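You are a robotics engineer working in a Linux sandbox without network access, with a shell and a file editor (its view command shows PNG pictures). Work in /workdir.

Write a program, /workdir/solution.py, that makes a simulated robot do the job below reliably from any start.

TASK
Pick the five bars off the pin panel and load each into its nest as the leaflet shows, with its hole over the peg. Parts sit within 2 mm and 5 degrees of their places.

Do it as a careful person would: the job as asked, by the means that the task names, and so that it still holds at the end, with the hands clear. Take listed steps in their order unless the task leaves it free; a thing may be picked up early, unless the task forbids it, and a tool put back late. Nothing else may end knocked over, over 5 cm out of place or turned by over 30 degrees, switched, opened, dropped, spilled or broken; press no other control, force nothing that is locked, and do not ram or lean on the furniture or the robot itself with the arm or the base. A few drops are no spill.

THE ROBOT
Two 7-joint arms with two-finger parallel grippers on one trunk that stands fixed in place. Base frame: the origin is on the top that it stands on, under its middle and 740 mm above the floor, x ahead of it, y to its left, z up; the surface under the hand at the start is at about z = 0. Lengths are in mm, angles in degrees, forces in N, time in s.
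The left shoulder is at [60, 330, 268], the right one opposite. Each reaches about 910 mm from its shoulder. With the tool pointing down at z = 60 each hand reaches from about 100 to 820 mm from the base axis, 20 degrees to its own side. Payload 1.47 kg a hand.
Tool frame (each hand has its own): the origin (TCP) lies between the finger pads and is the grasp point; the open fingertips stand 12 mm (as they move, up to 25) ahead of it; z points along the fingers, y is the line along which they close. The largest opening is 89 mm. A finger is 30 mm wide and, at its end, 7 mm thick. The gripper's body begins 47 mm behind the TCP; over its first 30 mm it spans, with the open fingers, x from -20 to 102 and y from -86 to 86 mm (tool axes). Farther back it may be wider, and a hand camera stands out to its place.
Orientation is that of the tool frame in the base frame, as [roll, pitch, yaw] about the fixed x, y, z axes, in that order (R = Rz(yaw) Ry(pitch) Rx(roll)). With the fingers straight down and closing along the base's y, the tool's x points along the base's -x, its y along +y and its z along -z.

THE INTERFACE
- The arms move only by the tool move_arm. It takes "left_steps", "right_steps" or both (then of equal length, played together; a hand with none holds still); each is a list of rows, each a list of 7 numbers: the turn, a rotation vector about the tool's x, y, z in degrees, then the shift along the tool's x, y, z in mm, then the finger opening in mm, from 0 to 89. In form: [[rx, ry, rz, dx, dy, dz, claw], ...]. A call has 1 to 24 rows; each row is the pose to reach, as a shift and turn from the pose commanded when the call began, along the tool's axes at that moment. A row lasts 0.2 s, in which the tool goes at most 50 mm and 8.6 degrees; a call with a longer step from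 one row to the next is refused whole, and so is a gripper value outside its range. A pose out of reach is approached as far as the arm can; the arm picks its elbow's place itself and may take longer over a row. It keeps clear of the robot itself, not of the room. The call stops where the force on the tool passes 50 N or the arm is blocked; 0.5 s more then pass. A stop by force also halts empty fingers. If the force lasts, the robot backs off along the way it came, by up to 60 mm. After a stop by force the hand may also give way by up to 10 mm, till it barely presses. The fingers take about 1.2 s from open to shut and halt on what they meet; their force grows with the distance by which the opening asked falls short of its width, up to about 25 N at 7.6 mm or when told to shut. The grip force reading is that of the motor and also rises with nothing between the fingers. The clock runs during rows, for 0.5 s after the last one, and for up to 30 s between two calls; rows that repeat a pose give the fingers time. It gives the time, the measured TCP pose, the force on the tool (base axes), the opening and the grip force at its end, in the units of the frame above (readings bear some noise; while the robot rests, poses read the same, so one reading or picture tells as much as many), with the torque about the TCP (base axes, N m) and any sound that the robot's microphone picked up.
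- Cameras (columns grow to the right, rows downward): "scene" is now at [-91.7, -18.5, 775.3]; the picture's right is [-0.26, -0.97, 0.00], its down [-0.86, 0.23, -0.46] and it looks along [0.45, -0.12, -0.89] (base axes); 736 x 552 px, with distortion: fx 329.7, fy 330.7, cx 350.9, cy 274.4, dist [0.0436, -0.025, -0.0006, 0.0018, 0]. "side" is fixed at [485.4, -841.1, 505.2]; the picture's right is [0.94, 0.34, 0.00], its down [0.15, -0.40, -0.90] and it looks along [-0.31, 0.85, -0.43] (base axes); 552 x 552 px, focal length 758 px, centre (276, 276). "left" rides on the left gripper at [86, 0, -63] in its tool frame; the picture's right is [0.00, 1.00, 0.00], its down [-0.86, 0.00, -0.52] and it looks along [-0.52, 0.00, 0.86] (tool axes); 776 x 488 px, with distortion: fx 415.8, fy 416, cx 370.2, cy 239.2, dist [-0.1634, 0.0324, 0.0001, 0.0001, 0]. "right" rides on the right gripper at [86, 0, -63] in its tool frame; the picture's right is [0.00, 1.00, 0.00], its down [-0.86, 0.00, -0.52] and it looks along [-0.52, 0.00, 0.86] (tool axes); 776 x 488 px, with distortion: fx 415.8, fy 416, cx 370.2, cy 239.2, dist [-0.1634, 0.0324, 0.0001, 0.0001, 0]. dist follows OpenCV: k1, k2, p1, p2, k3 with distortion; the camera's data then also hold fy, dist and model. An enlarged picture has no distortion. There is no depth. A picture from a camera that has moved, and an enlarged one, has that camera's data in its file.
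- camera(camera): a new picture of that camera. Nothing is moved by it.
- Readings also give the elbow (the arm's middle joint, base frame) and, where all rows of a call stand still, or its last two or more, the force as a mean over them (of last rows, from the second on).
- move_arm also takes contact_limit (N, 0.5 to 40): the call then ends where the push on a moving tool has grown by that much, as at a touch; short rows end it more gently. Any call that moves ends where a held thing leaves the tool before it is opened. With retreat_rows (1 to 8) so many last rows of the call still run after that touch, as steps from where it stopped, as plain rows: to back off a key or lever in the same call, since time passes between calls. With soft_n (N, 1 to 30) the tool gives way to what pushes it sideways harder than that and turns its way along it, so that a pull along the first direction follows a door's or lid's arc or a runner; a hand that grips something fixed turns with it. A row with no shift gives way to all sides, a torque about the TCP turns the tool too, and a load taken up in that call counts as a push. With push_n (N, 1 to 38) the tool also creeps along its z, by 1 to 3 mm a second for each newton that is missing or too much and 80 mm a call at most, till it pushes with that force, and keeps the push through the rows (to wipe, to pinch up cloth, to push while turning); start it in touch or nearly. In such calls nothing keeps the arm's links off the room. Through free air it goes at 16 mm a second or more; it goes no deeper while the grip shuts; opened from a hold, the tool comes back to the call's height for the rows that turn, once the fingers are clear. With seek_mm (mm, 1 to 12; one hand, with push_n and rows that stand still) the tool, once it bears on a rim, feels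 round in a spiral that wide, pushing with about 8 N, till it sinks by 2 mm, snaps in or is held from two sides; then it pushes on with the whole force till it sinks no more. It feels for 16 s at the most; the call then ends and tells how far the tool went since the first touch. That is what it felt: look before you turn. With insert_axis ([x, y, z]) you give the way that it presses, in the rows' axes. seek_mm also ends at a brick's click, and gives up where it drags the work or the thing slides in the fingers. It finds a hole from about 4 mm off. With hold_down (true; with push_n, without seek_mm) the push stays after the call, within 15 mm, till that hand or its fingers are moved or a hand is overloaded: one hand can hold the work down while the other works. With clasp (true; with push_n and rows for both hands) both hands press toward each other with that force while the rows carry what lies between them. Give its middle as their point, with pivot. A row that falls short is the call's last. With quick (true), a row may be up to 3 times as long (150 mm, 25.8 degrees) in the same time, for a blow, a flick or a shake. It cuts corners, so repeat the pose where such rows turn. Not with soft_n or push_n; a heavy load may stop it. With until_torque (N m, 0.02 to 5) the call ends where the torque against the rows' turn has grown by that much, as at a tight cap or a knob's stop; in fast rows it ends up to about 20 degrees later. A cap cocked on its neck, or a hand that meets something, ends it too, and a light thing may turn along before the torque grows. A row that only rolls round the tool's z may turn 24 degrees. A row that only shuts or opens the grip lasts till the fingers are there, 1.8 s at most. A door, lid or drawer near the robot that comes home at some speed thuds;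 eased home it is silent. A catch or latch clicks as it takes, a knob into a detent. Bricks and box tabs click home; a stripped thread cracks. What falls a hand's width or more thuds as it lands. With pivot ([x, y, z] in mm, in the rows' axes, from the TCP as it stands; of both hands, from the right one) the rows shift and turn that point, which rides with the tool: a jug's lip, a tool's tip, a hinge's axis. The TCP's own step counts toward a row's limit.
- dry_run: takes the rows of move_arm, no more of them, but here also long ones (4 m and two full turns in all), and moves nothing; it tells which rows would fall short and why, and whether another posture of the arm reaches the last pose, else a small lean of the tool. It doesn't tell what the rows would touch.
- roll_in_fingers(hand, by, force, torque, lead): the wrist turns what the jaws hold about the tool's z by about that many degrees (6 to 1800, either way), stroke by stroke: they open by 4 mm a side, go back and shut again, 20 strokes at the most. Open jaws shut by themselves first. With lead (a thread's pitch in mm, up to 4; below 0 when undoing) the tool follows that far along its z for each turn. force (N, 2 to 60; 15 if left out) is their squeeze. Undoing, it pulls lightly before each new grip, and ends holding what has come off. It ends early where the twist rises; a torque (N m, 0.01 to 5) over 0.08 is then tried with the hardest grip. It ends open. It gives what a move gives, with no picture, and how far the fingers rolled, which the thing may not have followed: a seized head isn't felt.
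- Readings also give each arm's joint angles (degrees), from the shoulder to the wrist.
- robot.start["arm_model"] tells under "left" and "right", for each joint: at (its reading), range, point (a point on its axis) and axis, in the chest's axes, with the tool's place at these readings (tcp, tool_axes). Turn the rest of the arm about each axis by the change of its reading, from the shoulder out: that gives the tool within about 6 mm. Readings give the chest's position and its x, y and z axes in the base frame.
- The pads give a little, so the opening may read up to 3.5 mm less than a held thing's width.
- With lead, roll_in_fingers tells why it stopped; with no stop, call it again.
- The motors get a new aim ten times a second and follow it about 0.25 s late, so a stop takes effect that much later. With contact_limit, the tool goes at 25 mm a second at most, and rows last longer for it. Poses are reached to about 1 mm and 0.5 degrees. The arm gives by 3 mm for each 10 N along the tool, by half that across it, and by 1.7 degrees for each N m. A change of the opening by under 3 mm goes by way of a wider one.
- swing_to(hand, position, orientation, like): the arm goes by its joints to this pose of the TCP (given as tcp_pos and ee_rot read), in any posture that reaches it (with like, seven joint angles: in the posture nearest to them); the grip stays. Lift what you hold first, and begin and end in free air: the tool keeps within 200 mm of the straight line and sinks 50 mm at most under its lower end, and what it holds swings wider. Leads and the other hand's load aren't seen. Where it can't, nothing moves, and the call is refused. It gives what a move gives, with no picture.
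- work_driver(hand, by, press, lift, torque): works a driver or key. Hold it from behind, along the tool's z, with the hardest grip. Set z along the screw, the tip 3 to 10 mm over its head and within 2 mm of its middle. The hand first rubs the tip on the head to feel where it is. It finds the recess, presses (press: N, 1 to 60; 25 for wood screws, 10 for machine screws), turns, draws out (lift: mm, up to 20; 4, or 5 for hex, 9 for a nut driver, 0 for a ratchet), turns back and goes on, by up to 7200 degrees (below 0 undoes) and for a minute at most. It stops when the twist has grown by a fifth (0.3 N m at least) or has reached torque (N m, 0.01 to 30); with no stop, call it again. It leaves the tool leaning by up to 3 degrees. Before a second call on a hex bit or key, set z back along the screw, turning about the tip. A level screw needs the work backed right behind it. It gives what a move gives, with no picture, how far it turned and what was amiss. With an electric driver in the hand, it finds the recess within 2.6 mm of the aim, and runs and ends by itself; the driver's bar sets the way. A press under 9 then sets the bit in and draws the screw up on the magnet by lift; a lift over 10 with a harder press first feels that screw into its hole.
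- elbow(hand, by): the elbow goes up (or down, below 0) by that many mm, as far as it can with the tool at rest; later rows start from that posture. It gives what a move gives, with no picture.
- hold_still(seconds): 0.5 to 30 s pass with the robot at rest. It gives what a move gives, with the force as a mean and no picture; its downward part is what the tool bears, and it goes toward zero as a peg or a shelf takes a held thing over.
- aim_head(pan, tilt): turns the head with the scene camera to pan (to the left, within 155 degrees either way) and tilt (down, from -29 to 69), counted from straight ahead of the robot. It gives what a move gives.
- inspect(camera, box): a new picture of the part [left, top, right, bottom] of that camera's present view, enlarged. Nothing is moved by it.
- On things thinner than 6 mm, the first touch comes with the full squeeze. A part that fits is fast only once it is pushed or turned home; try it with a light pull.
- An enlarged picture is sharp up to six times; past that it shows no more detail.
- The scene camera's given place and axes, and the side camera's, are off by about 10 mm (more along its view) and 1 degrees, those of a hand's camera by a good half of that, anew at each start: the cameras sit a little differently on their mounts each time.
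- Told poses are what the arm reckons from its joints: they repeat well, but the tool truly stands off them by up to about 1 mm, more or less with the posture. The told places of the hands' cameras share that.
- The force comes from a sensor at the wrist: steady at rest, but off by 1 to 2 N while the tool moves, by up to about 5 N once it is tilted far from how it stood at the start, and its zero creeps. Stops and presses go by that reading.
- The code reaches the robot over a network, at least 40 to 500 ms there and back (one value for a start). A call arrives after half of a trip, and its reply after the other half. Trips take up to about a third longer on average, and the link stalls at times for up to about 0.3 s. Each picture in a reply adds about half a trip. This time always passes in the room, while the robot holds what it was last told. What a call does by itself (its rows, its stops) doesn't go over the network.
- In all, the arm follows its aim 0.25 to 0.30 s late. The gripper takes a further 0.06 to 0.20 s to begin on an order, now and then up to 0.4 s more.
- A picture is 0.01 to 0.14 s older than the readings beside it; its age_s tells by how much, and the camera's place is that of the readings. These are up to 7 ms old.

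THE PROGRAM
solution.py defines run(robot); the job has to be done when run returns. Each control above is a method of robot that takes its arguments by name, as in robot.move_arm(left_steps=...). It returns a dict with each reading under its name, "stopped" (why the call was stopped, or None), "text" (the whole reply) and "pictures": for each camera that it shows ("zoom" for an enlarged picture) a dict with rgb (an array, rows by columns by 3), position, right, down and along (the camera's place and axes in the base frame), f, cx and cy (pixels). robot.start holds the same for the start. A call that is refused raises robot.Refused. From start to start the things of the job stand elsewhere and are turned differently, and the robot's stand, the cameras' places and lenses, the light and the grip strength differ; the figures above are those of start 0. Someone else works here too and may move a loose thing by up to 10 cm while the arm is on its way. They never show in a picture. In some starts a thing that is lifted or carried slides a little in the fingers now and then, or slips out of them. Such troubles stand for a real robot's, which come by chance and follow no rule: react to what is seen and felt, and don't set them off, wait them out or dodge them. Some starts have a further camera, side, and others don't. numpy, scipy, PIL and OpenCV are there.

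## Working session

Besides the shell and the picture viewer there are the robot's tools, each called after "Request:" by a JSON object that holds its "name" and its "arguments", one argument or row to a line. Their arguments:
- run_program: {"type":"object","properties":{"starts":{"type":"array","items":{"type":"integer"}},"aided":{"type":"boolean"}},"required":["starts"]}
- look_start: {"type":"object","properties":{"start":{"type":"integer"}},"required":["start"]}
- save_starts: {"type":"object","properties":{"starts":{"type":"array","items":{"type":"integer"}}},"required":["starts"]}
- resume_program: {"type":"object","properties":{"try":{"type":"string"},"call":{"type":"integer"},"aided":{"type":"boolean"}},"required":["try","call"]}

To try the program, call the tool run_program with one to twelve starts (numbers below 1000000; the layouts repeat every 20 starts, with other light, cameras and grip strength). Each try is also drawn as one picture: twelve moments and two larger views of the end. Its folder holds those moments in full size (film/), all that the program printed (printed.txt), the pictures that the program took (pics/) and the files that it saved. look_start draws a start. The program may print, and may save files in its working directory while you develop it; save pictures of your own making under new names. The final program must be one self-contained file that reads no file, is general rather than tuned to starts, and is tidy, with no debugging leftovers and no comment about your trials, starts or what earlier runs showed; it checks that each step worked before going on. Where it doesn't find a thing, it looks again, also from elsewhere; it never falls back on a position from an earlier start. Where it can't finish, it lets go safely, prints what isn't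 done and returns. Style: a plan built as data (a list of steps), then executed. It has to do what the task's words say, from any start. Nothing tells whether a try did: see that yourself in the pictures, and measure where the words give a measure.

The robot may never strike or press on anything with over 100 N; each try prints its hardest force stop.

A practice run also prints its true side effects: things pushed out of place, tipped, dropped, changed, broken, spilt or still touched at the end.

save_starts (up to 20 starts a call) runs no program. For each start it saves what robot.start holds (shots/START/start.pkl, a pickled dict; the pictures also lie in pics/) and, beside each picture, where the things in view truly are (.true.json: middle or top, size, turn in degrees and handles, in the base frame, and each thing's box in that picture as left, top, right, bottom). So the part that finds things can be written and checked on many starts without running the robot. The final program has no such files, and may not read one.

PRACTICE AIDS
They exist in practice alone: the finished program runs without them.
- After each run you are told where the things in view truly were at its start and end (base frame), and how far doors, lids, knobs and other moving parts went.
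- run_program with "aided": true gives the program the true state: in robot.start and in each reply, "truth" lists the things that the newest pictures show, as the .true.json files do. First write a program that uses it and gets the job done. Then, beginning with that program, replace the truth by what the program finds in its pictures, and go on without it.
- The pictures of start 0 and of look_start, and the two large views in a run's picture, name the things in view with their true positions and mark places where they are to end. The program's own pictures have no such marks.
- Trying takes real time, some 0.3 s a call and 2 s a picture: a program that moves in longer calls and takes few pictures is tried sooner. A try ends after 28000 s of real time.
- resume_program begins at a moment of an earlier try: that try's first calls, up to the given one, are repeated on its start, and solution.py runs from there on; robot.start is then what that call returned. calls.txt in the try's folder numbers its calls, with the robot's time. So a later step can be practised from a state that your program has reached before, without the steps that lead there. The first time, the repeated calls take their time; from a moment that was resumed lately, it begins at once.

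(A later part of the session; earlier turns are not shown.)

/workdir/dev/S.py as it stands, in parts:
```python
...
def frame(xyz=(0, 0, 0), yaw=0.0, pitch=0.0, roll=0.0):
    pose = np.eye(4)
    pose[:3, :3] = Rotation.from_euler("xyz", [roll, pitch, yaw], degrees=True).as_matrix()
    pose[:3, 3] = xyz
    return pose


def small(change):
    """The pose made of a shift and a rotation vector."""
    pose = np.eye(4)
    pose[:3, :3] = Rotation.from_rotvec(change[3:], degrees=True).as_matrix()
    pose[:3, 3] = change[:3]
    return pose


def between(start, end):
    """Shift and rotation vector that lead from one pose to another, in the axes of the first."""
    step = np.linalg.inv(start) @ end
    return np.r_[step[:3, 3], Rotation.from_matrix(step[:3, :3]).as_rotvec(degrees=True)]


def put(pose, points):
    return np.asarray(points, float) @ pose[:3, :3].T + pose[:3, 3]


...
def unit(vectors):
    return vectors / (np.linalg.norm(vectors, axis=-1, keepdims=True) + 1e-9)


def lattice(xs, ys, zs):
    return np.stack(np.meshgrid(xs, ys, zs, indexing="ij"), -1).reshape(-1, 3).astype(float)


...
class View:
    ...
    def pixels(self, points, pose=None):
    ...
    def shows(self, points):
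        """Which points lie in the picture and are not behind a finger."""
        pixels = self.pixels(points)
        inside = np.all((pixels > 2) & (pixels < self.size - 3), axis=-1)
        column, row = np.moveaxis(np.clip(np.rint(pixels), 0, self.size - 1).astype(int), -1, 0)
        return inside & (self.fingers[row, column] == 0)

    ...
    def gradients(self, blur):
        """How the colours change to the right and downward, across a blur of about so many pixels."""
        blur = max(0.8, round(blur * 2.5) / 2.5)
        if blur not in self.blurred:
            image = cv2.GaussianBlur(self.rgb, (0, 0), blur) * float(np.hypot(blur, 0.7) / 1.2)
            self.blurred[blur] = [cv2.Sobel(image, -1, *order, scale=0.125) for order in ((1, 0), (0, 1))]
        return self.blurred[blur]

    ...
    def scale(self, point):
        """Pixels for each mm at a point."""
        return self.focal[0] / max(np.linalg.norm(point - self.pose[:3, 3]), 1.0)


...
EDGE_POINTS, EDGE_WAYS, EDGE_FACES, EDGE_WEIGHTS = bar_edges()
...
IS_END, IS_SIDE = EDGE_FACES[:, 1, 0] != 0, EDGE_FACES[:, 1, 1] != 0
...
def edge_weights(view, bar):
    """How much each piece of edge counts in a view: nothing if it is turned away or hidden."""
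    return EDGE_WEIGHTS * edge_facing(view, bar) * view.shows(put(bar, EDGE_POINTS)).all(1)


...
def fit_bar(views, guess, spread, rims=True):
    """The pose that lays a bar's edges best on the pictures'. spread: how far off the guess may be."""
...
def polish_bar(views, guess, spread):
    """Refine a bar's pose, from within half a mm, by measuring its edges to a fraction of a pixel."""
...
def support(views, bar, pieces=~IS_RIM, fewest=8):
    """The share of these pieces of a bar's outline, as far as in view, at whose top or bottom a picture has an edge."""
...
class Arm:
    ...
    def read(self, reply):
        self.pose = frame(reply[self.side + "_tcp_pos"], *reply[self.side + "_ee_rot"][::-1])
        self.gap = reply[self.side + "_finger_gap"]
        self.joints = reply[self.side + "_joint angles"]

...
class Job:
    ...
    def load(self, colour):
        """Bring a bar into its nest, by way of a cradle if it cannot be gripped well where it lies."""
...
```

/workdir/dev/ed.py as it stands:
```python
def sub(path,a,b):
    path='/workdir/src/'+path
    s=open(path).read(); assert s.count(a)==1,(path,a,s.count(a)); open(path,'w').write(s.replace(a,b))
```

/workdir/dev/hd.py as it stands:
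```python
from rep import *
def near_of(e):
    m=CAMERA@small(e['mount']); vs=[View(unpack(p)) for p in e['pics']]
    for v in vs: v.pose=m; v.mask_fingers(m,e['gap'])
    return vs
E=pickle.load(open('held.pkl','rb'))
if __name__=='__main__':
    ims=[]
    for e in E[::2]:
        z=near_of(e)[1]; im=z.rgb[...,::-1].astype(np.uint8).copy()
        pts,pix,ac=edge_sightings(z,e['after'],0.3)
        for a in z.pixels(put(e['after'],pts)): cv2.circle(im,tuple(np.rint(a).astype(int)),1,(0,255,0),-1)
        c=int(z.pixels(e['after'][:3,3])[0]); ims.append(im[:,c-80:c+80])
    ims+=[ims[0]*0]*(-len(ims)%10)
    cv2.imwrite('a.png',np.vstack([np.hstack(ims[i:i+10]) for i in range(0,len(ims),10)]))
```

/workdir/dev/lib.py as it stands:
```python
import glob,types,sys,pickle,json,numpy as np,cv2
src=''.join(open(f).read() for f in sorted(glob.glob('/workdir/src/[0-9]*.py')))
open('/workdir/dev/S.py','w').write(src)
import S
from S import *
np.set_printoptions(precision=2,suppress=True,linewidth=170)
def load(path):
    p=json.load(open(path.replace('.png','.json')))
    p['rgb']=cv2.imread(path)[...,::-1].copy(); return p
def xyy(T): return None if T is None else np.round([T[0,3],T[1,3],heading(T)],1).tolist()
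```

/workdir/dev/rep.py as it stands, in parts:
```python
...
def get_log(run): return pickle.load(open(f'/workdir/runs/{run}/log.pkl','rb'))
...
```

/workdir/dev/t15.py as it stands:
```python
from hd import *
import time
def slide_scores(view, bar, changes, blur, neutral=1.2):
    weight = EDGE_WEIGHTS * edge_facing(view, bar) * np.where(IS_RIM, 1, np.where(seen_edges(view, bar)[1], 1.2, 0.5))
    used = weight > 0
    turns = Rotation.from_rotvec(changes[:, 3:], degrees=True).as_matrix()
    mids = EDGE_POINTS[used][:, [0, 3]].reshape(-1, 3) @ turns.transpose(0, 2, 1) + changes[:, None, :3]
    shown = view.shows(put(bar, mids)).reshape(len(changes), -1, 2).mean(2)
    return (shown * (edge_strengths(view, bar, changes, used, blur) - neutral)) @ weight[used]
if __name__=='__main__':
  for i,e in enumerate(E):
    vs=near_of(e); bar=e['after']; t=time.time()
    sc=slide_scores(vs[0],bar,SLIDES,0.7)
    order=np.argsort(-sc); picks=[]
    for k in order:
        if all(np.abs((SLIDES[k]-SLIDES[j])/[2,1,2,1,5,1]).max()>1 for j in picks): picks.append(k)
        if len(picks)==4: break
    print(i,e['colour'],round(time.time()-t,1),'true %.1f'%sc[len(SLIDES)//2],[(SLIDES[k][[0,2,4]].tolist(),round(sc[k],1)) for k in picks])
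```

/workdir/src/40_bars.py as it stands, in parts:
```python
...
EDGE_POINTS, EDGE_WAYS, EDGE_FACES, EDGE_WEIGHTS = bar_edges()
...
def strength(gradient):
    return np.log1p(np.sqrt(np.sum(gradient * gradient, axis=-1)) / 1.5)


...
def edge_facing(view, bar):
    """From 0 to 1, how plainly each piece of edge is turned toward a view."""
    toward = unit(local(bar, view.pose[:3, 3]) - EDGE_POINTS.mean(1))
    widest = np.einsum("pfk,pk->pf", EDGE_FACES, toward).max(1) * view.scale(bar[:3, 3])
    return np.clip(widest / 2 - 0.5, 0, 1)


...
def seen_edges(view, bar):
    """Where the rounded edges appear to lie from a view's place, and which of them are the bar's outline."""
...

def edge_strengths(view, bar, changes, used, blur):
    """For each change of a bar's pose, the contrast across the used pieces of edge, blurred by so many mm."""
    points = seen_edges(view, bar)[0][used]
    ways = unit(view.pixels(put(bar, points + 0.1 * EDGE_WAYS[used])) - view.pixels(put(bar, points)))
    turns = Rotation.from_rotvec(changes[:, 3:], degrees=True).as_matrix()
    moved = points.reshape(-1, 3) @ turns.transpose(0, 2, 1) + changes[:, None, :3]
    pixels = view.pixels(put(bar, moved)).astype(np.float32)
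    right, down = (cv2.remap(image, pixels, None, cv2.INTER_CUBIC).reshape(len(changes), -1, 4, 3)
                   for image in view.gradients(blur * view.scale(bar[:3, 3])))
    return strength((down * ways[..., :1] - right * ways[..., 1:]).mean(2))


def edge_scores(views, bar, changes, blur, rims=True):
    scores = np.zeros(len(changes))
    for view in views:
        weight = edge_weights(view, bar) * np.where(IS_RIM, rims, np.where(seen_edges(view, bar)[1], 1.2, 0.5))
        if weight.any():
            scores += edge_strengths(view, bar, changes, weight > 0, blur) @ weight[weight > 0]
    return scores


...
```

```bash
cd /workdir/dev && cat > mkheld.py <<'EOF'
from rep import *
import glob,os
out=[]
for r in sys.argv[1:]:
    log=get_log(r); last=None; gripped=None; gk=None; seat=None
    for k,(n,kw,o) in enumerate(log):
        if isinstance(o,str) or 'bench' not in o: continue
        if 'right_tcp_pos' in o and n!='dry_run': last=o
        if not o['bench']['held']: gripped=None
        elif gripped is None: gripped=o['bench']['in_hand']; gk=k
        if n=='inspect' and o['bench']['held'] and log[k-1][0]=='camera':
            nxt=next(x[2] for x in log[k+1:] if not isinstance(x[2],str))
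            tool=frame(last['right_tcp_pos'],*last['right_ee_rot'][::-1])
            touch=next((x[2] for x in log[k+1:k+6] if not isinstance(x[2],str) and 'contact_limit' in x[1]),None)
            if touch is not None: touch=frame(touch['right_tcp_pos'],*touch['right_ee_rot'][::-1])
            tr=[t for t in log[k-1][2].get('truth',[]) if o['bench']['held'] in t['name']] if isinstance(log[k-1][2].get('truth'),list) else None
            out.append(dict(run=r,k=k,gk=gk,colour=o['bench']['held'],pics=[log[k-1][2]['pictures']['right'],o['pictures']['zoom']],mount=o['bench']['mount'],gap=last['right_finger_gap'],gripped=gripped,before=o['bench']['in_hand'],after=nxt['bench']['in_hand'],tool=tool,touch=touch,truth=tr))
pickle.dump(out,open('held.pkl','wb')); print(len(out))
EOF
python mkheld.py $(cd ../runs; ls -d 012* 013*)
cat > t20.py <<'EOF'
from t15 import *
SL=np.array([(0,0,-s,0,p,0) for s,p in product(np.arange(-1.5,10,0.5),np.arange(-20,20.1,1))])
def fit2(vs,g,verbose=False):
    sc=sum(slide_scores(v,g,SL,0.5) for v in vs)-0.25*np.abs(SL[:,2])-0.15*np.abs(SL[:,4])
    bar=g@small(SL[sc.argmax()])
    far=np.abs((SL-SL[sc.argmax()])/[1,1,1.5,1,3,1]).max(1)>1
    bar=fit_bar(vs,bar,(0.1,0.3,0.4,0.5,0.7,0.3))
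    return polish_bar(vs,bar,(0.08,0.4,1,0.7,1.5,0.7)),sc.max()-sc[far].max()
if __name__=='__main__':
  lastg=None; line=''
  for i,e in enumerate(E):
    vs=near_of(e); b,m=fit2(vs,e['gripped']); d=between(e['gripped'],b); d0=between(e['gripped'],e['after'])
    t=''
    if e['touch'] is not None:
        ends=put(e['touch']@b,[[30,0,0],[-30,0,0]])[:,2]; t=' T%.1f'%((ends.min()-49) if ends.min()>42 else ends.min()-34)
    if (e['run'],e['gk'])!=lastg: print(line); line=f"{i} {e['run'][4:]} {e['colour'][:3]} {'N' if e['gripped'][0,0]>0 else 'F'}"; lastg=(e['run'],e['gk'])
    line+=f" | {d[[0,2,4]].round(1)} m{m:.0f} e{support(vs,b,IS_END,2):.1f}{t}"
  print(line)
EOF
python t20.py | sed 's/  */ /g; s/start//; s/\[ /[/g; s/ \]/]/g'
```

```text
206

0 0 blu N | [0. -0.2 0.2] m11 e1.0 T-0.2 | [-0. -0.3 0.2] m8 e1.0 T-0.2
2 0 bla F | [-0.2 -0.7 -1.6] m6 e1.0 | [0.1 0.1 0.3] m5 e1.0 | [-0. 0.3 0.5] m5 e1.0 T0.4
5 0 ste N | [-0. -0.3 -0.1] m9 e1.0 | [-0. -0.3 -0.1] m8 e1.0 T-0.4
7 0 red F | [0.1 -0.1 -0.] m16 e1.0 T0.2 | [-0.1 -0.5 -1.1] m13 e1.0 T-0.8
9 0 red N | [-0.1 -0.1 0.1] m8 e1.0 | [-0. -0.1 0.1] m10 e1.0 T-0.5
11 0 bra F | [-0. -0.5 -0.4] m11 e1.0 T-0.4 | [-0. -0.5 -0.4] m10 e1.0 T-0.4
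13 1 blu N | [0. -0. 0.1] m11 e1.0 T-0.2 | [0.1 0. 0.1] m10 e1.0 T-0.2
15 1 ste F | [-0. 0.1 -0.3] m9 e1.0 | [-0.2 -0.8 -0.3] m9 e1.0 T-0.2
17 1 red F | [0.1 -0.4 -0.1] m12 e1.0 | [0. -0.4 -0.2] m9 e1.0 T-0.2
19 1 bla F | [0.1 -0. 0.] m7 e1.0 | [-0.1 -5.1 -9.9] m1 e1.0 T-10.1
21 1 bla F | [-0. -0.1 -0.2] m7 e1.0 | [-0.1 -1.9 -0.3] m1 e1.0 | [-0.1 -1.9 -0.5] m3 e0.8 T-0.6
24 3 bla F | [0.1 -0.2 -0.1] m8 e1.0 | [-0. -0.2 -0.3] m3 e1.0 T-0.5
26 3 blu N | [-0. -0.4 0.1] m11 e1.0 | [-0.1 -0.5 0.1] m13 e0.9 T-0.2
28 3 blu N | [-0.1 -0.3 -0.1] m12 e1.0 T-0.2 | [-0. -0.3 -0.] m11 e1.0 T-0.2
30 3 red F | [0. -0.4 -0.2] m8 e1.0 T-19.5
31 3 red F | [0.1 -0.1 0.1] m10 e1.0 | [0.1 -0. 0.1] m9 e1.0 T-0.1
33 3 ste F | [-0.1 0.1 0.2] m12 e1.0 | [-0.1 0.1 0.2] m11 e1.0 T-0.2
35 3 bra F | [0. 0.2 0.1] m10 e1.0 T-0.1 | [0.1 0.2 0.] m4 e1.0 T-0.1
37 3 bra F | [0. 0. -0.1] m12 e1.0 | [0. 0. -0.] m10 e1.0 T-0.1
39 6 blu N | [0. 0.2 0.2] m11 e1.0 T-0.0 | [0. 0.2 0.2] m13 e1.0 T-0.1
41 6 ste F | [-0.1 0.3 -0.2] m3 e1.0 | [0. 0.1 -0.4] m11 e1.0 T-0.1
43 6 red F | [0.1 -0.3 -0.2] m11 e1.0 | [0. -0.3 -0.1] m8 e1.0 T0.1
45 6 bra F | [-0. -0.2 -0.2] m14 e1.0 T-0.4 | [0. -0.2 -0.2] m1 e1.0 T-0.4
47 6 bra N | [0. 0.1 -0.1] m13 e1.0 T0.1 | [0.1 0.1 -0.1] m13 e1.0 T0.1
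49 1 blu N | [-0.1 -1.1 2.1] m12 e1.0 | [-0.1 -1.2 2.2] m11 e1.0 T0.2
51 1 bra F | [0. -2.1 -5.5] m5 e0.8 | [-0.3 -4.3 -10.2] m0 e1.0 | [0.1 -2.1 -5.6] m8 e1.0 | [0. -4.1 -9.6] m5 e1.0 T-4.0
55 1 bra F | [0. -1.2 -0.8] m6 e1.0 T-0.2 | [-0. -1.2 -0.8] m8 e1.0 T-0.1
57 1 ste F | [-0.1 -3.3 -0.7] m12 e1.0 T0.2 | [-0.1 -3.3 -0.7] m12 e1.0 T0.2
59 1 red F | [0.1 -0.4 -0.2] m12 e1.0 | [0. -0.4 -0.4] m9 e1.0 T-0.3
61 1 bla F | [0.1 0.1 -0.] m7 e1.0 T0.2 | [0. 0.2 -0.] m1 e1.0 T0.2
63 1 bla F | [0. -0.1 -0.] m8 e1.0 | [-0. -0.1 -0.1] m1 e1.0 T-0.1
65 1 bla F | [0.1 -0.8 1.4] m4 e1.0 | [-0. -8.2 -9.7] m6 e1.0 | [0.1 0.3 6.2] m1 e1.0 T10.6 | [-0.2 -9.4 -12.6] m6 e1.0 | [0.1 -9.6 -14.7] m0 e0.9 T5.0
70 1 bla F | [0.1 0.1 1.2] m5 e1.0 | [-0.2 -5.8 -10.7] m5 e1.0 | [-0.1 -3.5 -5.6] m0 e0.8 T-1.1
73 1 bla F | [0.1 0. 0.] m1 e1.0 | [0.1 -0.1 -0.2] m0 e1.0 T2.8
75 13 red F | [0.1 -2.1 -0.2] m9 e1.0 | [0. -2. -0.3] m8 e1.0 T-0.2
77 13 bla F | [0.1 -1.3 -0.4] m11 e1.0 T-0.2 | [-0. -1.4 -0.6] m6 e1.0 T-0.4
79 13 bra F | [0. -3.6 -0.4] m10 e1.0 | [0.1 -3.7 -0.4] m5 e1.0 | [-0. -4.9 -0.5] m11 e1.0 | [0. -4.9 -0.5] m6 e1.0 | [0. -5. -0.6] m6 e1.0 T-0.3 | [0. -5. -0.5] m7 e1.0 T-0.2
85 13 bra F | [-0.1 -1. -1.] m5 e1.0 | [-0.1 -1. -1.1] m7 e0.9 T0.1
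87 13 blu N | [0.1 -0. 0.2] m15 e1.0 | [0.1 0. 0.1] m14 e1.0 T-0.0
89 13 ste F | [0. 0.1 -0.1] m12 e1.0 | [0. 0. -0.1] m4 e1.0 T-0.1
91 13 ste F | [0. -0. -0.1] m8 e1.0 | [-0. -0. -0.1] m8 e1.0 T-0.7
93 22 red F | [0.1 0. 0.] m9 e1.0 | [0.1 0. -0.1] m7 e1.0 T-0.0
95 22 bra F | [-0. -0.2 -0.2] m10 e1.0 | [0.1 -0.3 -0.2] m6 e1.0 T-0.2
97 22 bra F | [0. 0. -0.] m11 e1.0 | [0. 0. -0.1] m11 e1.0 T0.2
99 22 blu N | [-0. 0.2 -0.] m9 e1.0 T0.1 | [-0.1 0.2 0.1] m5 e1.0 T0.2
101 22 blu N | [-0.1 0. -0.] m12 e1.0 | [-0. 0. 0.1] m9 e1.0 T0.1
103 22 bla N | [0.1 -0. -0.1] m8 e1.0 | [0. -0.1 -0.1] m11 e1.0 T-0.1
105 22 bla F | [0. 0.3 -0.1] m8 e1.0 | [-0. 0.2 -0.2] m3 e1.0 T-0.7
107 22 ste F | [0.1 -0. -0.3] m2 e1.0 T0.1 | [0.1 0. -0.2] m3 e1.0 T0.1
109 22 ste F | [-0. -0.3 -0.1] m14 e1.0 T-0.7 | [-0. -0.3 -0.1] m12 e1.0 T-0.6
111 22 bla F | [-0.7 2.6 -20.3] m5 e1.0 | [-0.2 0.8 -0.2] m4 e1.0 | [0.1 2.4 2.9] m0 e1.0 T-14.3
114 22 bla F | [0.1 -0.3 -0.1] m6 e0.8 | [0. -0.3 -0.2] m1 e0.9 T0.0
116 22 bla F | [0.1 -3.2 -5.4] m3 e1.0 | [0.2 -3.3 -5.6] m5 e1.0 T-16.9
118 24 bra F | [0. -0.1 0.] m10 e0.9 | [-0. 0. 0.1] m8 e1.0 T0.1
120 24 ste N | [-0. 0.1 -0.3] m11 e0.9 | [0. 0.1 -0.4] m12 e0.9 T-0.1
122 24 blu F | [0.1 -0.2 -0.] m10 e1.0 | [0.1 -0.3 -0.] m6 e1.0 T-0.4
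124 24 blu N | [0. -0.1 0.1] m10 e1.0 T-0.4 | [0. -0.1 0.1] m10 e1.0 T-0.4
126 24 red F | [0.2 -0.1 0.1] m14 e1.0 | [0.1 -0.1 -0.1] m12 e1.0 T-0.0
128 24 red N | [0.1 -0.6 0.5] m5 e1.0 | [0.1 -0.6 0.5] m8 e1.0 T-0.8
130 24 bla F | [-0.1 -1.9 -3.8] m2 e1.0 | [0.1 0. -0.1] m2 e0.9 T-0.5
132 24 bla F | [-0.3 -2.5 -7.7] m2 e1.0 | [-0.2 -0.8 -4.1] m2 e1.0 T4.7 | [-0.2 -0.7 -4.1] m1 e1.0 T4.9 | [-0.2 -0.7 -4.2] m2 e1.0 T-0.9
136 27 ste F | [-0. 0.2 0.1] m15 e1.0 | [-0.1 0.3 0.2] m12 e1.0 | [-0.1 0.3 0.2] m11 e1.0 T6.3 | [-0.1 0.3 0.2] m12 e1.0 T6.2 | [0. 0.2 0.1] m14 e1.0 T6.5 | [-0.1 0.4 0.2] m11 e1.0 T0.3
142 27 blu N | [0. -0.1 -0.] m13 e1.0 T-0.4 | [0. -0.1 -0.] m11 e1.0 T-0.4
144 27 blu N | [0. -0.5 0.1] m14 e1.0 T0.0 | [0. -0.5 0.2] m12 e1.0 T-0.0
146 27 bla F | [-0. 0.7 0.1] m17 e1.0 | [-0. 0.7 0.1] m16 e1.0 T-0.2
148 27 bla F | [0. -0.3 0.] m15 e1.0 | [-0. -0.4 -0.1] m9 e1.0 T-0.1
150 27 bra F | [0.1 0.4 0.1] m15 e1.0 | [0. 0.4 0.2] m14 e1.0 T0.3
152 27 red F | [0. 0. 0.] m16 e1.0 | [0. 0.1 -0.1] m0 e1.0 T-0.1
154 27 red F | [0. -0.3 -0.3] m12 e1.0 | [-0. -0.4 -0.3] m12 e1.0 T-0.6
156 27 bla F | [0.1 -0.5 0.7] m5 e1.0 T2.1 | [-0.1 -3.1 -4.3] m0 e1.0 T-0.9
158 27 bla F | [0.1 -0.6 0.8] m5 e1.0 | [-0.1 -5.9 -9.9] m2 e1.0 T-6.2
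160 27 bla F | [0.1 -0.8 0.8] m5 e1.0 | [-0. -3.5 -4.1] m0 e1.0 T-0.4
162 30 bla N | [0.1 -0.2 0.1] m7 e0.9 T-0.7 | [0. -0.3 0.3] m7 e0.9 T-0.8
164 30 blu F | [0.2 -0.1 0.1] m15 e1.0 | [0.2 -0.1 0.1] m10 e1.0 T-0.2
166 30 blu N | [0.1 -0. 0.1] m9 e0.9 | [0.1 -0.1 0.2] m15 e1.0 T-0.6
168 30 red F | [0. -0.3 -0.1] m14 e1.0 T-0.3 | [0.1 -0.3 -0.1] m4 e1.0 T-0.3
170 30 red F | [0.2 0.2 -0.2] m2 e1.0 | [0.1 0.2 -0.1] m8 e1.0 T-0.2
172 30 bra F | [0.2 0. -0.1] m14 e1.0 | [-0. -0.2 -0.8] m14 e1.0 T-0.3
174 30 bra N | [0. -0.3 0.2] m14 e0.9 T-0.5 | [0.1 -0.3 0.2] m13 e0.9 T-0.5
176 30 ste F | [0.1 -0.3 -0.1] m11 e1.0 | [-0.1 -4.7 -8.4] m2 e1.0 T-9.3
178 30 ste F | [-0.1 -0.4 -0.4] m8 e1.0 | [-0. -0.6 -0.6] m6 e1.0 T-1.3
180 35 blu N | [0. -0.1 0.1] m11 e0.9 | [-0. -0.1 0.1] m9 e1.0 T0.1
182 35 ste N | [-0. -0.4 -0.1] m9 e0.9 T0.4 | [-0.1 -0.4 -0.1] m9 e0.9 T0.4
184 35 bra F | [0. -0.1 0.1] m10 e1.0 | [-0.1 0.1 0.1] m6 e1.0 T0.3
186 35 bla F | [-0. -1.7 -5.8] m4 e0.8 T-4.6 | [0.1 0.1 -0.1] m6 e1.0 T0.1
188 35 red F | [-0. -0.3 -0.8] m7 e1.0 | [-0. -0.3 -0.8] m2 e1.0 T-0.8
190 35 red N | [-0.1 0.1 -0.] m11 e0.9 | [-0.1 0.1 0.] m9 e0.9 T0.3
192 6 blu N | [0.1 0. 0.1] m10 e1.0 T-0.1 | [0. 0. 0.1] m14 e1.0 T-0.2
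194 6 ste F | [-0.1 0.8 0.] m10 e1.0 | [0. 0.5 -0.3] m10 e1.0 T0.1
196 6 bla F | [-0.1 0.3 0.] m7 e1.0 T-0.2 | [-0. 0.2 0.] m11 e1.0 T-0.2
198 6 bla N | [0.1 -0. 0.1] m13 e1.0 | [0. -0.1 0.2] m10 e1.0 T-0.2
200 6 red F | [0.1 -0.3 -0.1] m11 e1.0 | [0. -0.3 -0.1] m9 e1.0 T-0.1
202 6 bra F | [-0. 0. -0.2] m16 e1.0 T-0.4 | [0. -0. -0.2] m7 e1.0 T-0.5
204 6 bra N | [0. -0.6 -0.] m10 e1.0 | [0.1 -0.6 -0.] m11 e0.9 T-0.4
```

```bash
cd /workdir/dev && cat > t21.py <<'EOF'
from t20 import *
ims=[]
for i in map(int,sys.argv[1:]):
    e=E[i]; vs=near_of(e); z=vs[1]; b,m=fit2(vs,e['gripped'])
    im=(255*(z.rgb[...,::-1]/255)**0.7).astype(np.uint8).copy()
    for bar,col in ((e['gripped'],(0,255,0)),(b,(0,0,255))):
        used=(edge_weights(z,bar)>0)&~IS_SIDE
        for a in z.pixels(put(bar,EDGE_POINTS[used].reshape(-1,3))): cv2.circle(im,tuple(np.rint(a).astype(int)),1,col,-1)
    c=int(z.pixels(b[:3,3])[0]); im=im[:,c-95:c+95].copy(); cv2.putText(im,str(i),(4,16),0,0.55,(0,255,255),2); ims.append(cv2.resize(im,(190,560)))
cv2.imwrite('a.png',np.hstack(ims))
EOF
python t21.py 20 22 51 52 54 130 177 186
```

```text
(no output)
```

View /workdir/dev/a.png

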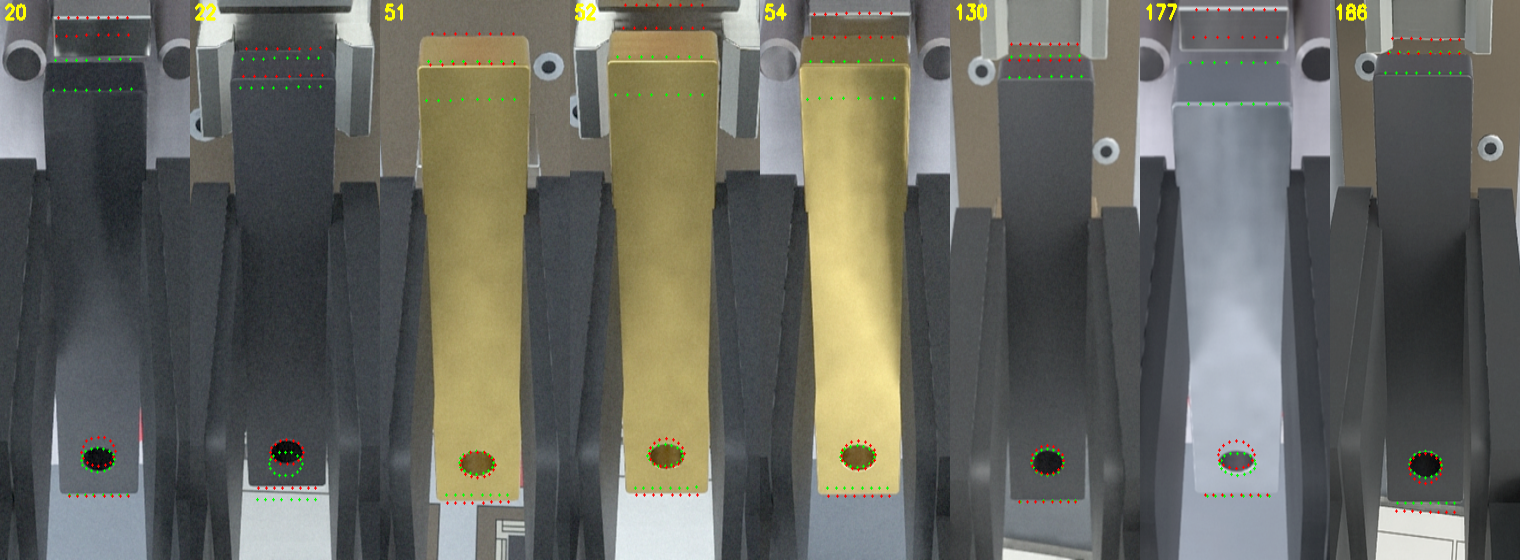

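```bash
cd /workdir/dev && python - <<'EOF'
from ed import sub
s=open('/workdir/src/40_bars.py').read()
a=s.index('def edge_strengths('); b=s.index('def edge_scores(')
s=s[:a]+'''def changed(bar, changes, points):
    """Where points on a bar come to lie with each change of its pose."""
    turns = Rotation.from_rotvec(changes[:, 3:], degrees=True).as_matrix()
    return put(bar, points.reshape(-1, 3) @ turns.transpose(0, 2, 1) + changes[:, None, :3])


def contrasts(view, bar, changes, points, ways, blur):
    """For each change of a bar's pose, the contrast across these short lines on it, blurred by so many mm."""
    ways = unit(view.pixels(put(bar, points + 0.1 * ways)) - view.pixels(put(bar, points)))
    pixels = view.pixels(changed(bar, changes, points)).astype(np.float32)
    right, down = (cv2.remap(image, pixels, None, cv2.INTER_CUBIC).reshape(len(changes), -1, 4, 3)
                   for image in view.gradients(blur * view.scale(bar[:3, 3])))
    return strength((down * ways[..., :1] - right * ways[..., 1:]).mean(2))


def edge_strengths(view, bar, changes, used, blur):
    return contrasts(view, bar, changes, seen_edges(view, bar)[0][used], EDGE_WAYS[used], blur)


'''+s[b:]
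open('/workdir/src/40_bars.py','w').write(s)
EOF
cat > t20.py <<'EOF'
from hd import *
import os
LAM=float(os.environ.get('LAM',1)); STAY=float(os.environ.get('STAY',0)); BL=float(os.environ.get('BL',0.5))
SL=np.array([(0,0,-s,0,p,0) for s,p in product(np.arange(-1.5,10,0.5),np.arange(-20,20.1,1))])
BLANK=lattice(np.arange(-32.5,21,1.5),np.linspace(-3.6,3.6,4),[3]).reshape(-1,4,3)
def slide_scores(view, bar, changes, blur):
    weight = edge_weights(view,bar)*0+EDGE_WEIGHTS * edge_facing(view, bar) * ~IS_SIDE
    used = weight > 0
    on=edge_strengths(view, bar, changes, used, blur) @ weight[used]
    ws=EDGE_WEIGHTS * edge_facing(view, bar) * IS_SIDE; used=ws>0
    shown=view.shows(changed(bar,changes,EDGE_POINTS[used][:,[0,3]])).reshape(len(changes),-1,2).mean(2)
    on+=(shown*(edge_strengths(view, bar, changes, used, blur)-1.2))@ws[used]*float(os.environ.get('SIDE',1))
    inner=contrasts(view,bar,changes,BLANK,np.array([0,1,0]),0.4)
    return on-LAM*2*inner.max(1)
def fit2(vs,g,prev=None):
    prev=g if prev is None else prev
    sc=sum(slide_scores(v,g,SL,BL) for v in vs)
    dp=np.abs((SL-between(g,prev))[:,[2,4]])
    sc=sc-STAY*np.minimum(1,np.maximum(0,np.hypot(dp[:,0]/1.0,dp[:,1]/2)-0.5))-0.25*dp[:,0]-0.15*dp[:,1]
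    bar=g@small(SL[sc.argmax()])
    far=np.abs((SL-SL[sc.argmax()])/[1,1,1.5,1,3,1]).max(1)>1
    bar=fit_bar(vs,bar,(0.1,0.3,0.3,0.5,0.5,0.3))
    return polish_bar(vs,bar,(0.08,0.4,1,0.7,1.5,0.7)),sc.max()-sc[far].max()
if __name__=='__main__':
  lastg=None; line=''; odd=False; ms=[]
  for i,e in enumerate(E):
    if i in (65,66,67,68,69,70,71,72,73,74,111,112,113,116,117,132,133,134,135,156,157,158,159,160,161): continue
    if (e['run'],e['gk'])!=lastg:
        if odd: print(line)
        line=f"{i} {e['run'][4:]} {e['colour'][:3]} {'N' if e['gripped'][0,0]>0 else 'F'}"; lastg=(e['run'],e['gk']); prev=None; odd=False
    vs=near_of(e); b,m=fit2(vs,e['gripped'],prev); prev=b; d=between(e['gripped'],b); ms.append(m)
    t=''
    if e['touch'] is not None:
        ends=put(e['touch']@b,[[30,0,0],[-30,0,0]])[:,2]; t=' T%.1f'%((ends.min()-49) if ends.min()>42 else ends.min()-34)
    odd|=abs(d[2])>0.9 or abs(d[4])>1.2 or m<3
    line+=f" | {d[[0,2,4]].round(1)} m{m:.0f}{t}"
  if odd: print(line)
  print(np.percentile(ms,[0,5,25,50]))
EOF
(LAM=1 python t20.py > o1.txt &  LAM=2 SIDE=0.5 python t20.py > o2.txt; wait); for f in o1 o2; do cat $f.txt | sed 's/  */ /g; s/start//; s/\[ /[/g; s/ \]/]/g'; echo; done
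```

```text
2 0 bla F | [-0.3 -0.6 -1.5] m4 | [0.1 0.1 0.2] m2 | [-0. 0.3 0.5] m4 T0.4
19 1 bla F | [0.1 -0. 0.] m3 | [0.1 -0. -0.] m2 T-0.0
21 1 bla F | [0. -0.2 -0.2] m6 | [-0.1 -1.9 -0.3] m0 | [-0.1 -1.9 -0.5] m3 T-0.6
49 1 blu N | [-0.1 -1.1 2.1] m10 | [-0.1 -1.2 2.2] m11 T0.2
51 1 bra F | [0. -2.1 -5.5] m8 | [-0. -2. -5.6] m4 | [0.1 -2.1 -5.6] m4 | [0.1 -2.2 -5.7] m2 T0.1
55 1 bra F | [0. -1.3 -0.8] m10 T-0.2 | [-0. -1.2 -0.8] m8 T-0.1
57 1 ste F | [-0.1 -3.2 -0.7] m13 T0.3 | [-0.1 -3.3 -0.7] m12 T0.3
61 1 bla F | [0.1 0.1 -0.] m0 T0.2 | [0. 0.2 -0.] m2 T0.2
75 13 red F | [0.1 -2.1 -0.2] m9 | [-0. -2. -0.2] m6 T-0.1
77 13 bla F | [0.1 -1.3 -0.4] m9 T-0.3 | [-0. -1.4 -0.6] m10 T-0.4
79 13 bra F | [0. -3.6 -0.4] m12 | [0.1 -3.7 -0.4] m8 | [-0. -4.9 -0.5] m10 | [0. -4.9 -0.6] m9 | [0. -5. -0.6] m11 T-0.3 | [0. -5. -0.5] m10 T-0.2
85 13 bra F | [-0.1 -1. -0.9] m8 | [-0.1 -1. -1.1] m7 T0.1
99 22 blu N | [-0.1 0.2 -0.] m2 T0.1 | [-0.1 0.2 0.1] m4 T0.2
114 22 bla F | [0.1 -0.3 -0.1] m2 | [0.1 -0.3 -0.2] m2 T0.0
130 24 bla F | [-0.1 -1.9 -3.8] m2 | [0. 0.1 -0.] m1 T-0.5
152 27 red F | [0. 0. 0.] m7 | [-0. -2.1 -4.] m3 T-4.2
186 35 bla F | [-0.1 -1.7 -5.8] m2 T-4.6 | [0.1 0.1 -0.1] m3 T0.1
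188 35 red F | [-0.1 -0.2 -0.8] m1 | [0. -2.8 -5.6] m0 T-5.9
[0.15 1.81 6.67 9.33]

2 0 bla F | [-0.3 -0.6 -1.5] m4 | [0.1 0.1 0.2] m2 | [-0. 0.3 0.5] m4 T0.4
21 1 bla F | [0. -0.2 -0.2] m6 | [0.1 -8.5 -15.5] m0 | [-0. -9.4 -15.8] m1 T-1.1
49 1 blu N | [-0.1 -1.1 2.1] m9 | [-0.1 -1.2 2.2] m10 T0.2
51 1 bra F | [0. -2.1 -5.5] m8 | [-0. -2. -5.6] m11 | [0.1 -2.1 -5.6] m6 | [0.1 -2.2 -5.7] m5 T0.1
55 1 bra F | [0. -1.3 -0.8] m9 T-0.2 | [-0. -1.2 -0.8] m11 T-0.1
57 1 ste F | [-0.1 -3.2 -0.7] m13 T0.3 | [-0.1 -3.3 -0.7] m12 T0.3
75 13 red F | [0.1 -2.1 -0.2] m12 | [-0. -2. -0.2] m9 T-0.1
77 13 bla F | [0.1 -1.3 -0.4] m11 T-0.3 | [-0. -1.4 -0.6] m9 T-0.4
79 13 bra F | [0. -3.6 -0.4] m11 | [0. -3.6 -0.4] m12 | [-0. -4.9 -0.5] m12 | [0. -4.9 -0.6] m10 | [0. -5. -0.6] m11 T-0.3 | [0. -5. -0.5] m11 T-0.2
85 13 bra F | [-0.2 -0.9 -0.9] m9 | [-0.1 -1. -1.1] m8 T0.1
105 22 bla F | [0.1 0.2 -0.1] m7 | [-0. 0.2 -0.2] m2 T-0.7
114 22 bla F | [0.1 -0.3 -0.1] m2 | [0. -0.3 -0.2] m1 T0.0
130 24 bla F | [-0.1 -1.9 -3.8] m1 | [0. 0.1 -0.] m3 T-0.5
152 27 red F | [0. 0. 0.] m9 | [-0. -2.1 -4.] m1 T-4.2
186 35 bla F | [-0.1 -1.7 -5.8] m3 T-4.6 | [0.1 0.1 -0.1] m3 T0.1
188 35 red F | [-0.1 -0.2 -0.8] m4 | [-0.1 -0.2 -0.8] m1 T-0.8
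[0.16 2.55 7.45 10.09]
```

```bash
cd /workdir/dev && sed -i 's/on=edge_strengths(view, bar, changes, used, blur) @ weight\[used\]/on=np.minimum(edge_strengths(view, bar, changes, used, blur),float(os.environ.get("CAP",9))) @ weight[used]/' t20.py && (LAM=1.3 CAP=2.0 SIDE=0.7 python t20.py > o1.txt &  LAM=1.3 CAP=2.0 SIDE=0.7 BL=0.35 python t20.py > o2.txt; wait); for f in o1 o2; do cat $f.txt | sed 's/  */ /g; s/start//; s/\[ /[/g; s/ \]/]/g'; echo; done
```

```text
2 0 bla F | [-0.3 -0.5 -1.4] m2 | [0.1 0.1 0.3] m1 | [-0.1 0.4 0.5] m3 T0.5
19 1 bla F | [0.1 -0. 0.] m2 | [0.1 -0. -0.] m1 T-0.0
21 1 bla F | [0. -0.2 -0.2] m2 | [0.3 -8.7 -15.9] m2 | [0.1 -9.5 -15.9] m2 T-1.3
49 1 blu N | [-0.1 -1.2 2.1] m5 | [-0.1 -1.2 2.2] m8 T0.2
51 1 bra F | [-0. -2. -5.5] m5 | [-0.1 -2. -5.5] m5 | [0.1 -2.1 -5.6] m4 | [0.1 -2.2 -5.7] m1 T0.1
55 1 bra F | [0. -1.3 -0.8] m6 T-0.2 | [-0.1 -1.1 -0.8] m6 T-0.0
57 1 ste F | [-0.1 -3.2 -0.7] m6 T0.3 | [-0.1 -3.2 -0.7] m6 T0.3
61 1 bla F | [0.1 0.1 -0.] m0 T0.2 | [0. 0.2 -0.] m1 T0.2
63 1 bla F | [0.1 -0.1 -0.] m2 | [0. -0.1 -0.2] m4 T-0.2
75 13 red F | [0.1 -2.1 -0.2] m5 | [-0.1 -1.9 -0.1] m5 T-0.0
77 13 bla F | [0. -1.3 -0.4] m8 T-0.2 | [-0. -1.3 -0.6] m5 T-0.3
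79 13 bra F | [0. -3.6 -0.4] m5 | [0.1 -3.7 -0.4] m5 | [0. -5. -0.6] m6 | [-0. -4.9 -0.5] m6 | [0. -5. -0.6] m6 T-0.3 | [0. -5. -0.5] m5 T-0.2
85 13 bra F | [-0.2 -0.9 -0.9] m2 | [-0.1 -1. -1.1] m3 T0.2
103 22 bla N | [0. -0.1 -0.1] m1 | [0. -0.1 -0.1] m8 T-0.1
114 22 bla F | [0.1 -0.3 -0.1] m4 | [0. -0.3 -0.2] m1 T0.0
130 24 bla F | [-0.1 -1.9 -3.8] m1 | [0.1 0. -0.1] m1 T-0.5
152 27 red F | [0.1 0. 0.] m7 | [0.1 0. -0.1] m0 T-0.1
176 30 ste F | [0.1 -0.3 -0.1] m3 | [0. -0.3 -0.2] m3 T-0.7
178 30 ste F | [-0.1 -0.4 -0.4] m5 | [-0.2 -0.3 -0.2] m3 T-0.8
186 35 bla F | [-0.1 -2. -4.4] m2 T-4.2 | [0. 0.1 -0.] m2 T0.2
188 35 red F | [-0.1 -0.2 -0.8] m3 | [0. -2.8 -5.6] m0 T-5.9
194 6 ste F | [-0.2 0.9 0.2] m4 | [-0.1 0.7 -0.1] m4 T0.4
196 6 bla F | [-0.1 0.2 0.] m2 T-0.2 | [-0. 0.2 0.] m7 T-0.2
[0.02 1.38 4.81 5.71]

2 0 bla F | [0.1 0.1 0.3] m2 | [0.1 0.2 0.3] m4 | [-0.1 0.4 0.5] m5 T0.5
19 1 bla F | [0.1 -0. 0.] m3 | [0.1 -0. -0.] m2 T-0.0
21 1 bla F | [0. -0.2 -0.2] m3 | [-0.1 -2. -0.4] m2 | [-0.1 -1.9 -0.5] m4 T-0.6
49 1 blu N | [-0.1 -1.2 2.1] m6 | [-0.1 -1.2 2.2] m8 T0.2
51 1 bra F | [0. -2.1 -5.6] m5 | [-0. -2. -5.6] m6 | [0.1 -2.1 -5.6] m4 | [0.1 -2.2 -5.7] m2 T0.1
55 1 bra F | [0. -1.3 -0.8] m6 T-0.2 | [-0. -1.2 -0.8] m5 T-0.1
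57 1 ste F | [-0.1 -3.2 -0.7] m6 T0.3 | [-0.1 -3.3 -0.7] m6 T0.3
61 1 bla F | [0.1 0.1 -0.] m1 T0.2 | [0. 0.2 -0.] m2 T0.2
63 1 bla F | [0.1 -0.1 -0.] m2 | [0. -0.1 -0.2] m7 T-0.2
75 13 red F | [0.1 -2.1 -0.2] m7 | [0. -2. -0.2] m7 T-0.1
77 13 bla F | [0. -1.3 -0.4] m10 T-0.2 | [-0. -1.3 -0.6] m6 T-0.3
79 13 bra F | [0. -3.6 -0.4] m6 | [0.1 -3.7 -0.4] m5 | [-0. -4.9 -0.5] m5 | [-0. -4.9 -0.5] m7 | [0. -5. -0.6] m6 T-0.3 | [0. -5. -0.5] m6 T-0.2
85 13 bra F | [-0.1 -1. -0.9] m4 | [-0.1 -1. -1.1] m6 T0.2
130 24 bla F | [0.1 0. -0.1] m2 | [0.1 0. -0.1] m4 T-0.5
152 27 red F | [0. 0. 0.] m9 | [0. 0.1 -0.1] m1 T-0.1
186 35 bla F | [0.1 0.1 -0.1] m1 T0.1 | [0.1 0.1 -0.1] m8 T0.1
188 35 red F | [-0.1 -0.2 -0.8] m5 | [-0.1 -0.2 -0.8] m2 T-0.8
[0.99 2.17 5.51 6.33]
```

```bash
cd /workdir/dev && cat > t22.py <<'EOF'
from t20 import *
BAD=(65,66,67,68,69,70,71,72,73,74,111,112,113,116,117,132,133,134,135,156,157,158,159,160,161)
if not os.path.exists('heldtrue.pkl'):
    pickle.dump({i:fit2(near_of(e),e['gripped'])[0] for i,e in enumerate(E) if i not in BAD},open('heldtrue.pkl','wb')); sys.exit()
T=pickle.load(open('heldtrue.pkl','rb')); rng=np.random.default_rng(0); errs=[]
for i,t in T.items():
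    e=E[i]; vs=near_of(e)
    s=np.array([rng.normal()*0.3,rng.normal()*0.15,-rng.uniform(1,5),0,rng.normal()*4,0]); g=t@np.linalg.inv(small(s))
    b,m=fit2(vs,g); d=between(t,b); errs.append(d)
    if abs(d[2])>1.2 or abs(d[4])>2: print(i,e['colour'],s[[0,2,4]],d[[0,2,4]],round(m,1))
print(np.median(np.abs(errs),0))
EOF
LAM=1.3 CAP=2.0 SIDE=0.7 BL=0.35 python t22.py; (LAM=1.3 CAP=2.0 SIDE=0.7 BL=0.35 STAY=1.5 python t22.py > o1.txt &  LAM=1.3 CAP=2.0 SIDE=0 BL=0.35 STAY=1.5 python t22.py > o2.txt; wait); cat o1.txt; echo; cat o2.txt
```

```text
139 steel [-1.17 -3.18  7.06] [ 1.13 -1.28 -0.96] 5.5
153 red [ 0.24 -2.79  1.49] [-0.18 -2.04 -3.84] 0.8
186 black [-0.16 -4.88 -2.29] [-0.02 -2.32 -4.58] 0.5
[0.18 0.01 0.2  0.03 0.15 0.01]

139 steel [-1.17 -3.18  7.06] [ 1.13 -1.28 -0.96] 4.5
186 black [-0.16 -4.88 -2.29] [-0.02 -2.32 -4.58] 1.6
[0.17 0.01 0.19 0.03 0.14 0.01]
```

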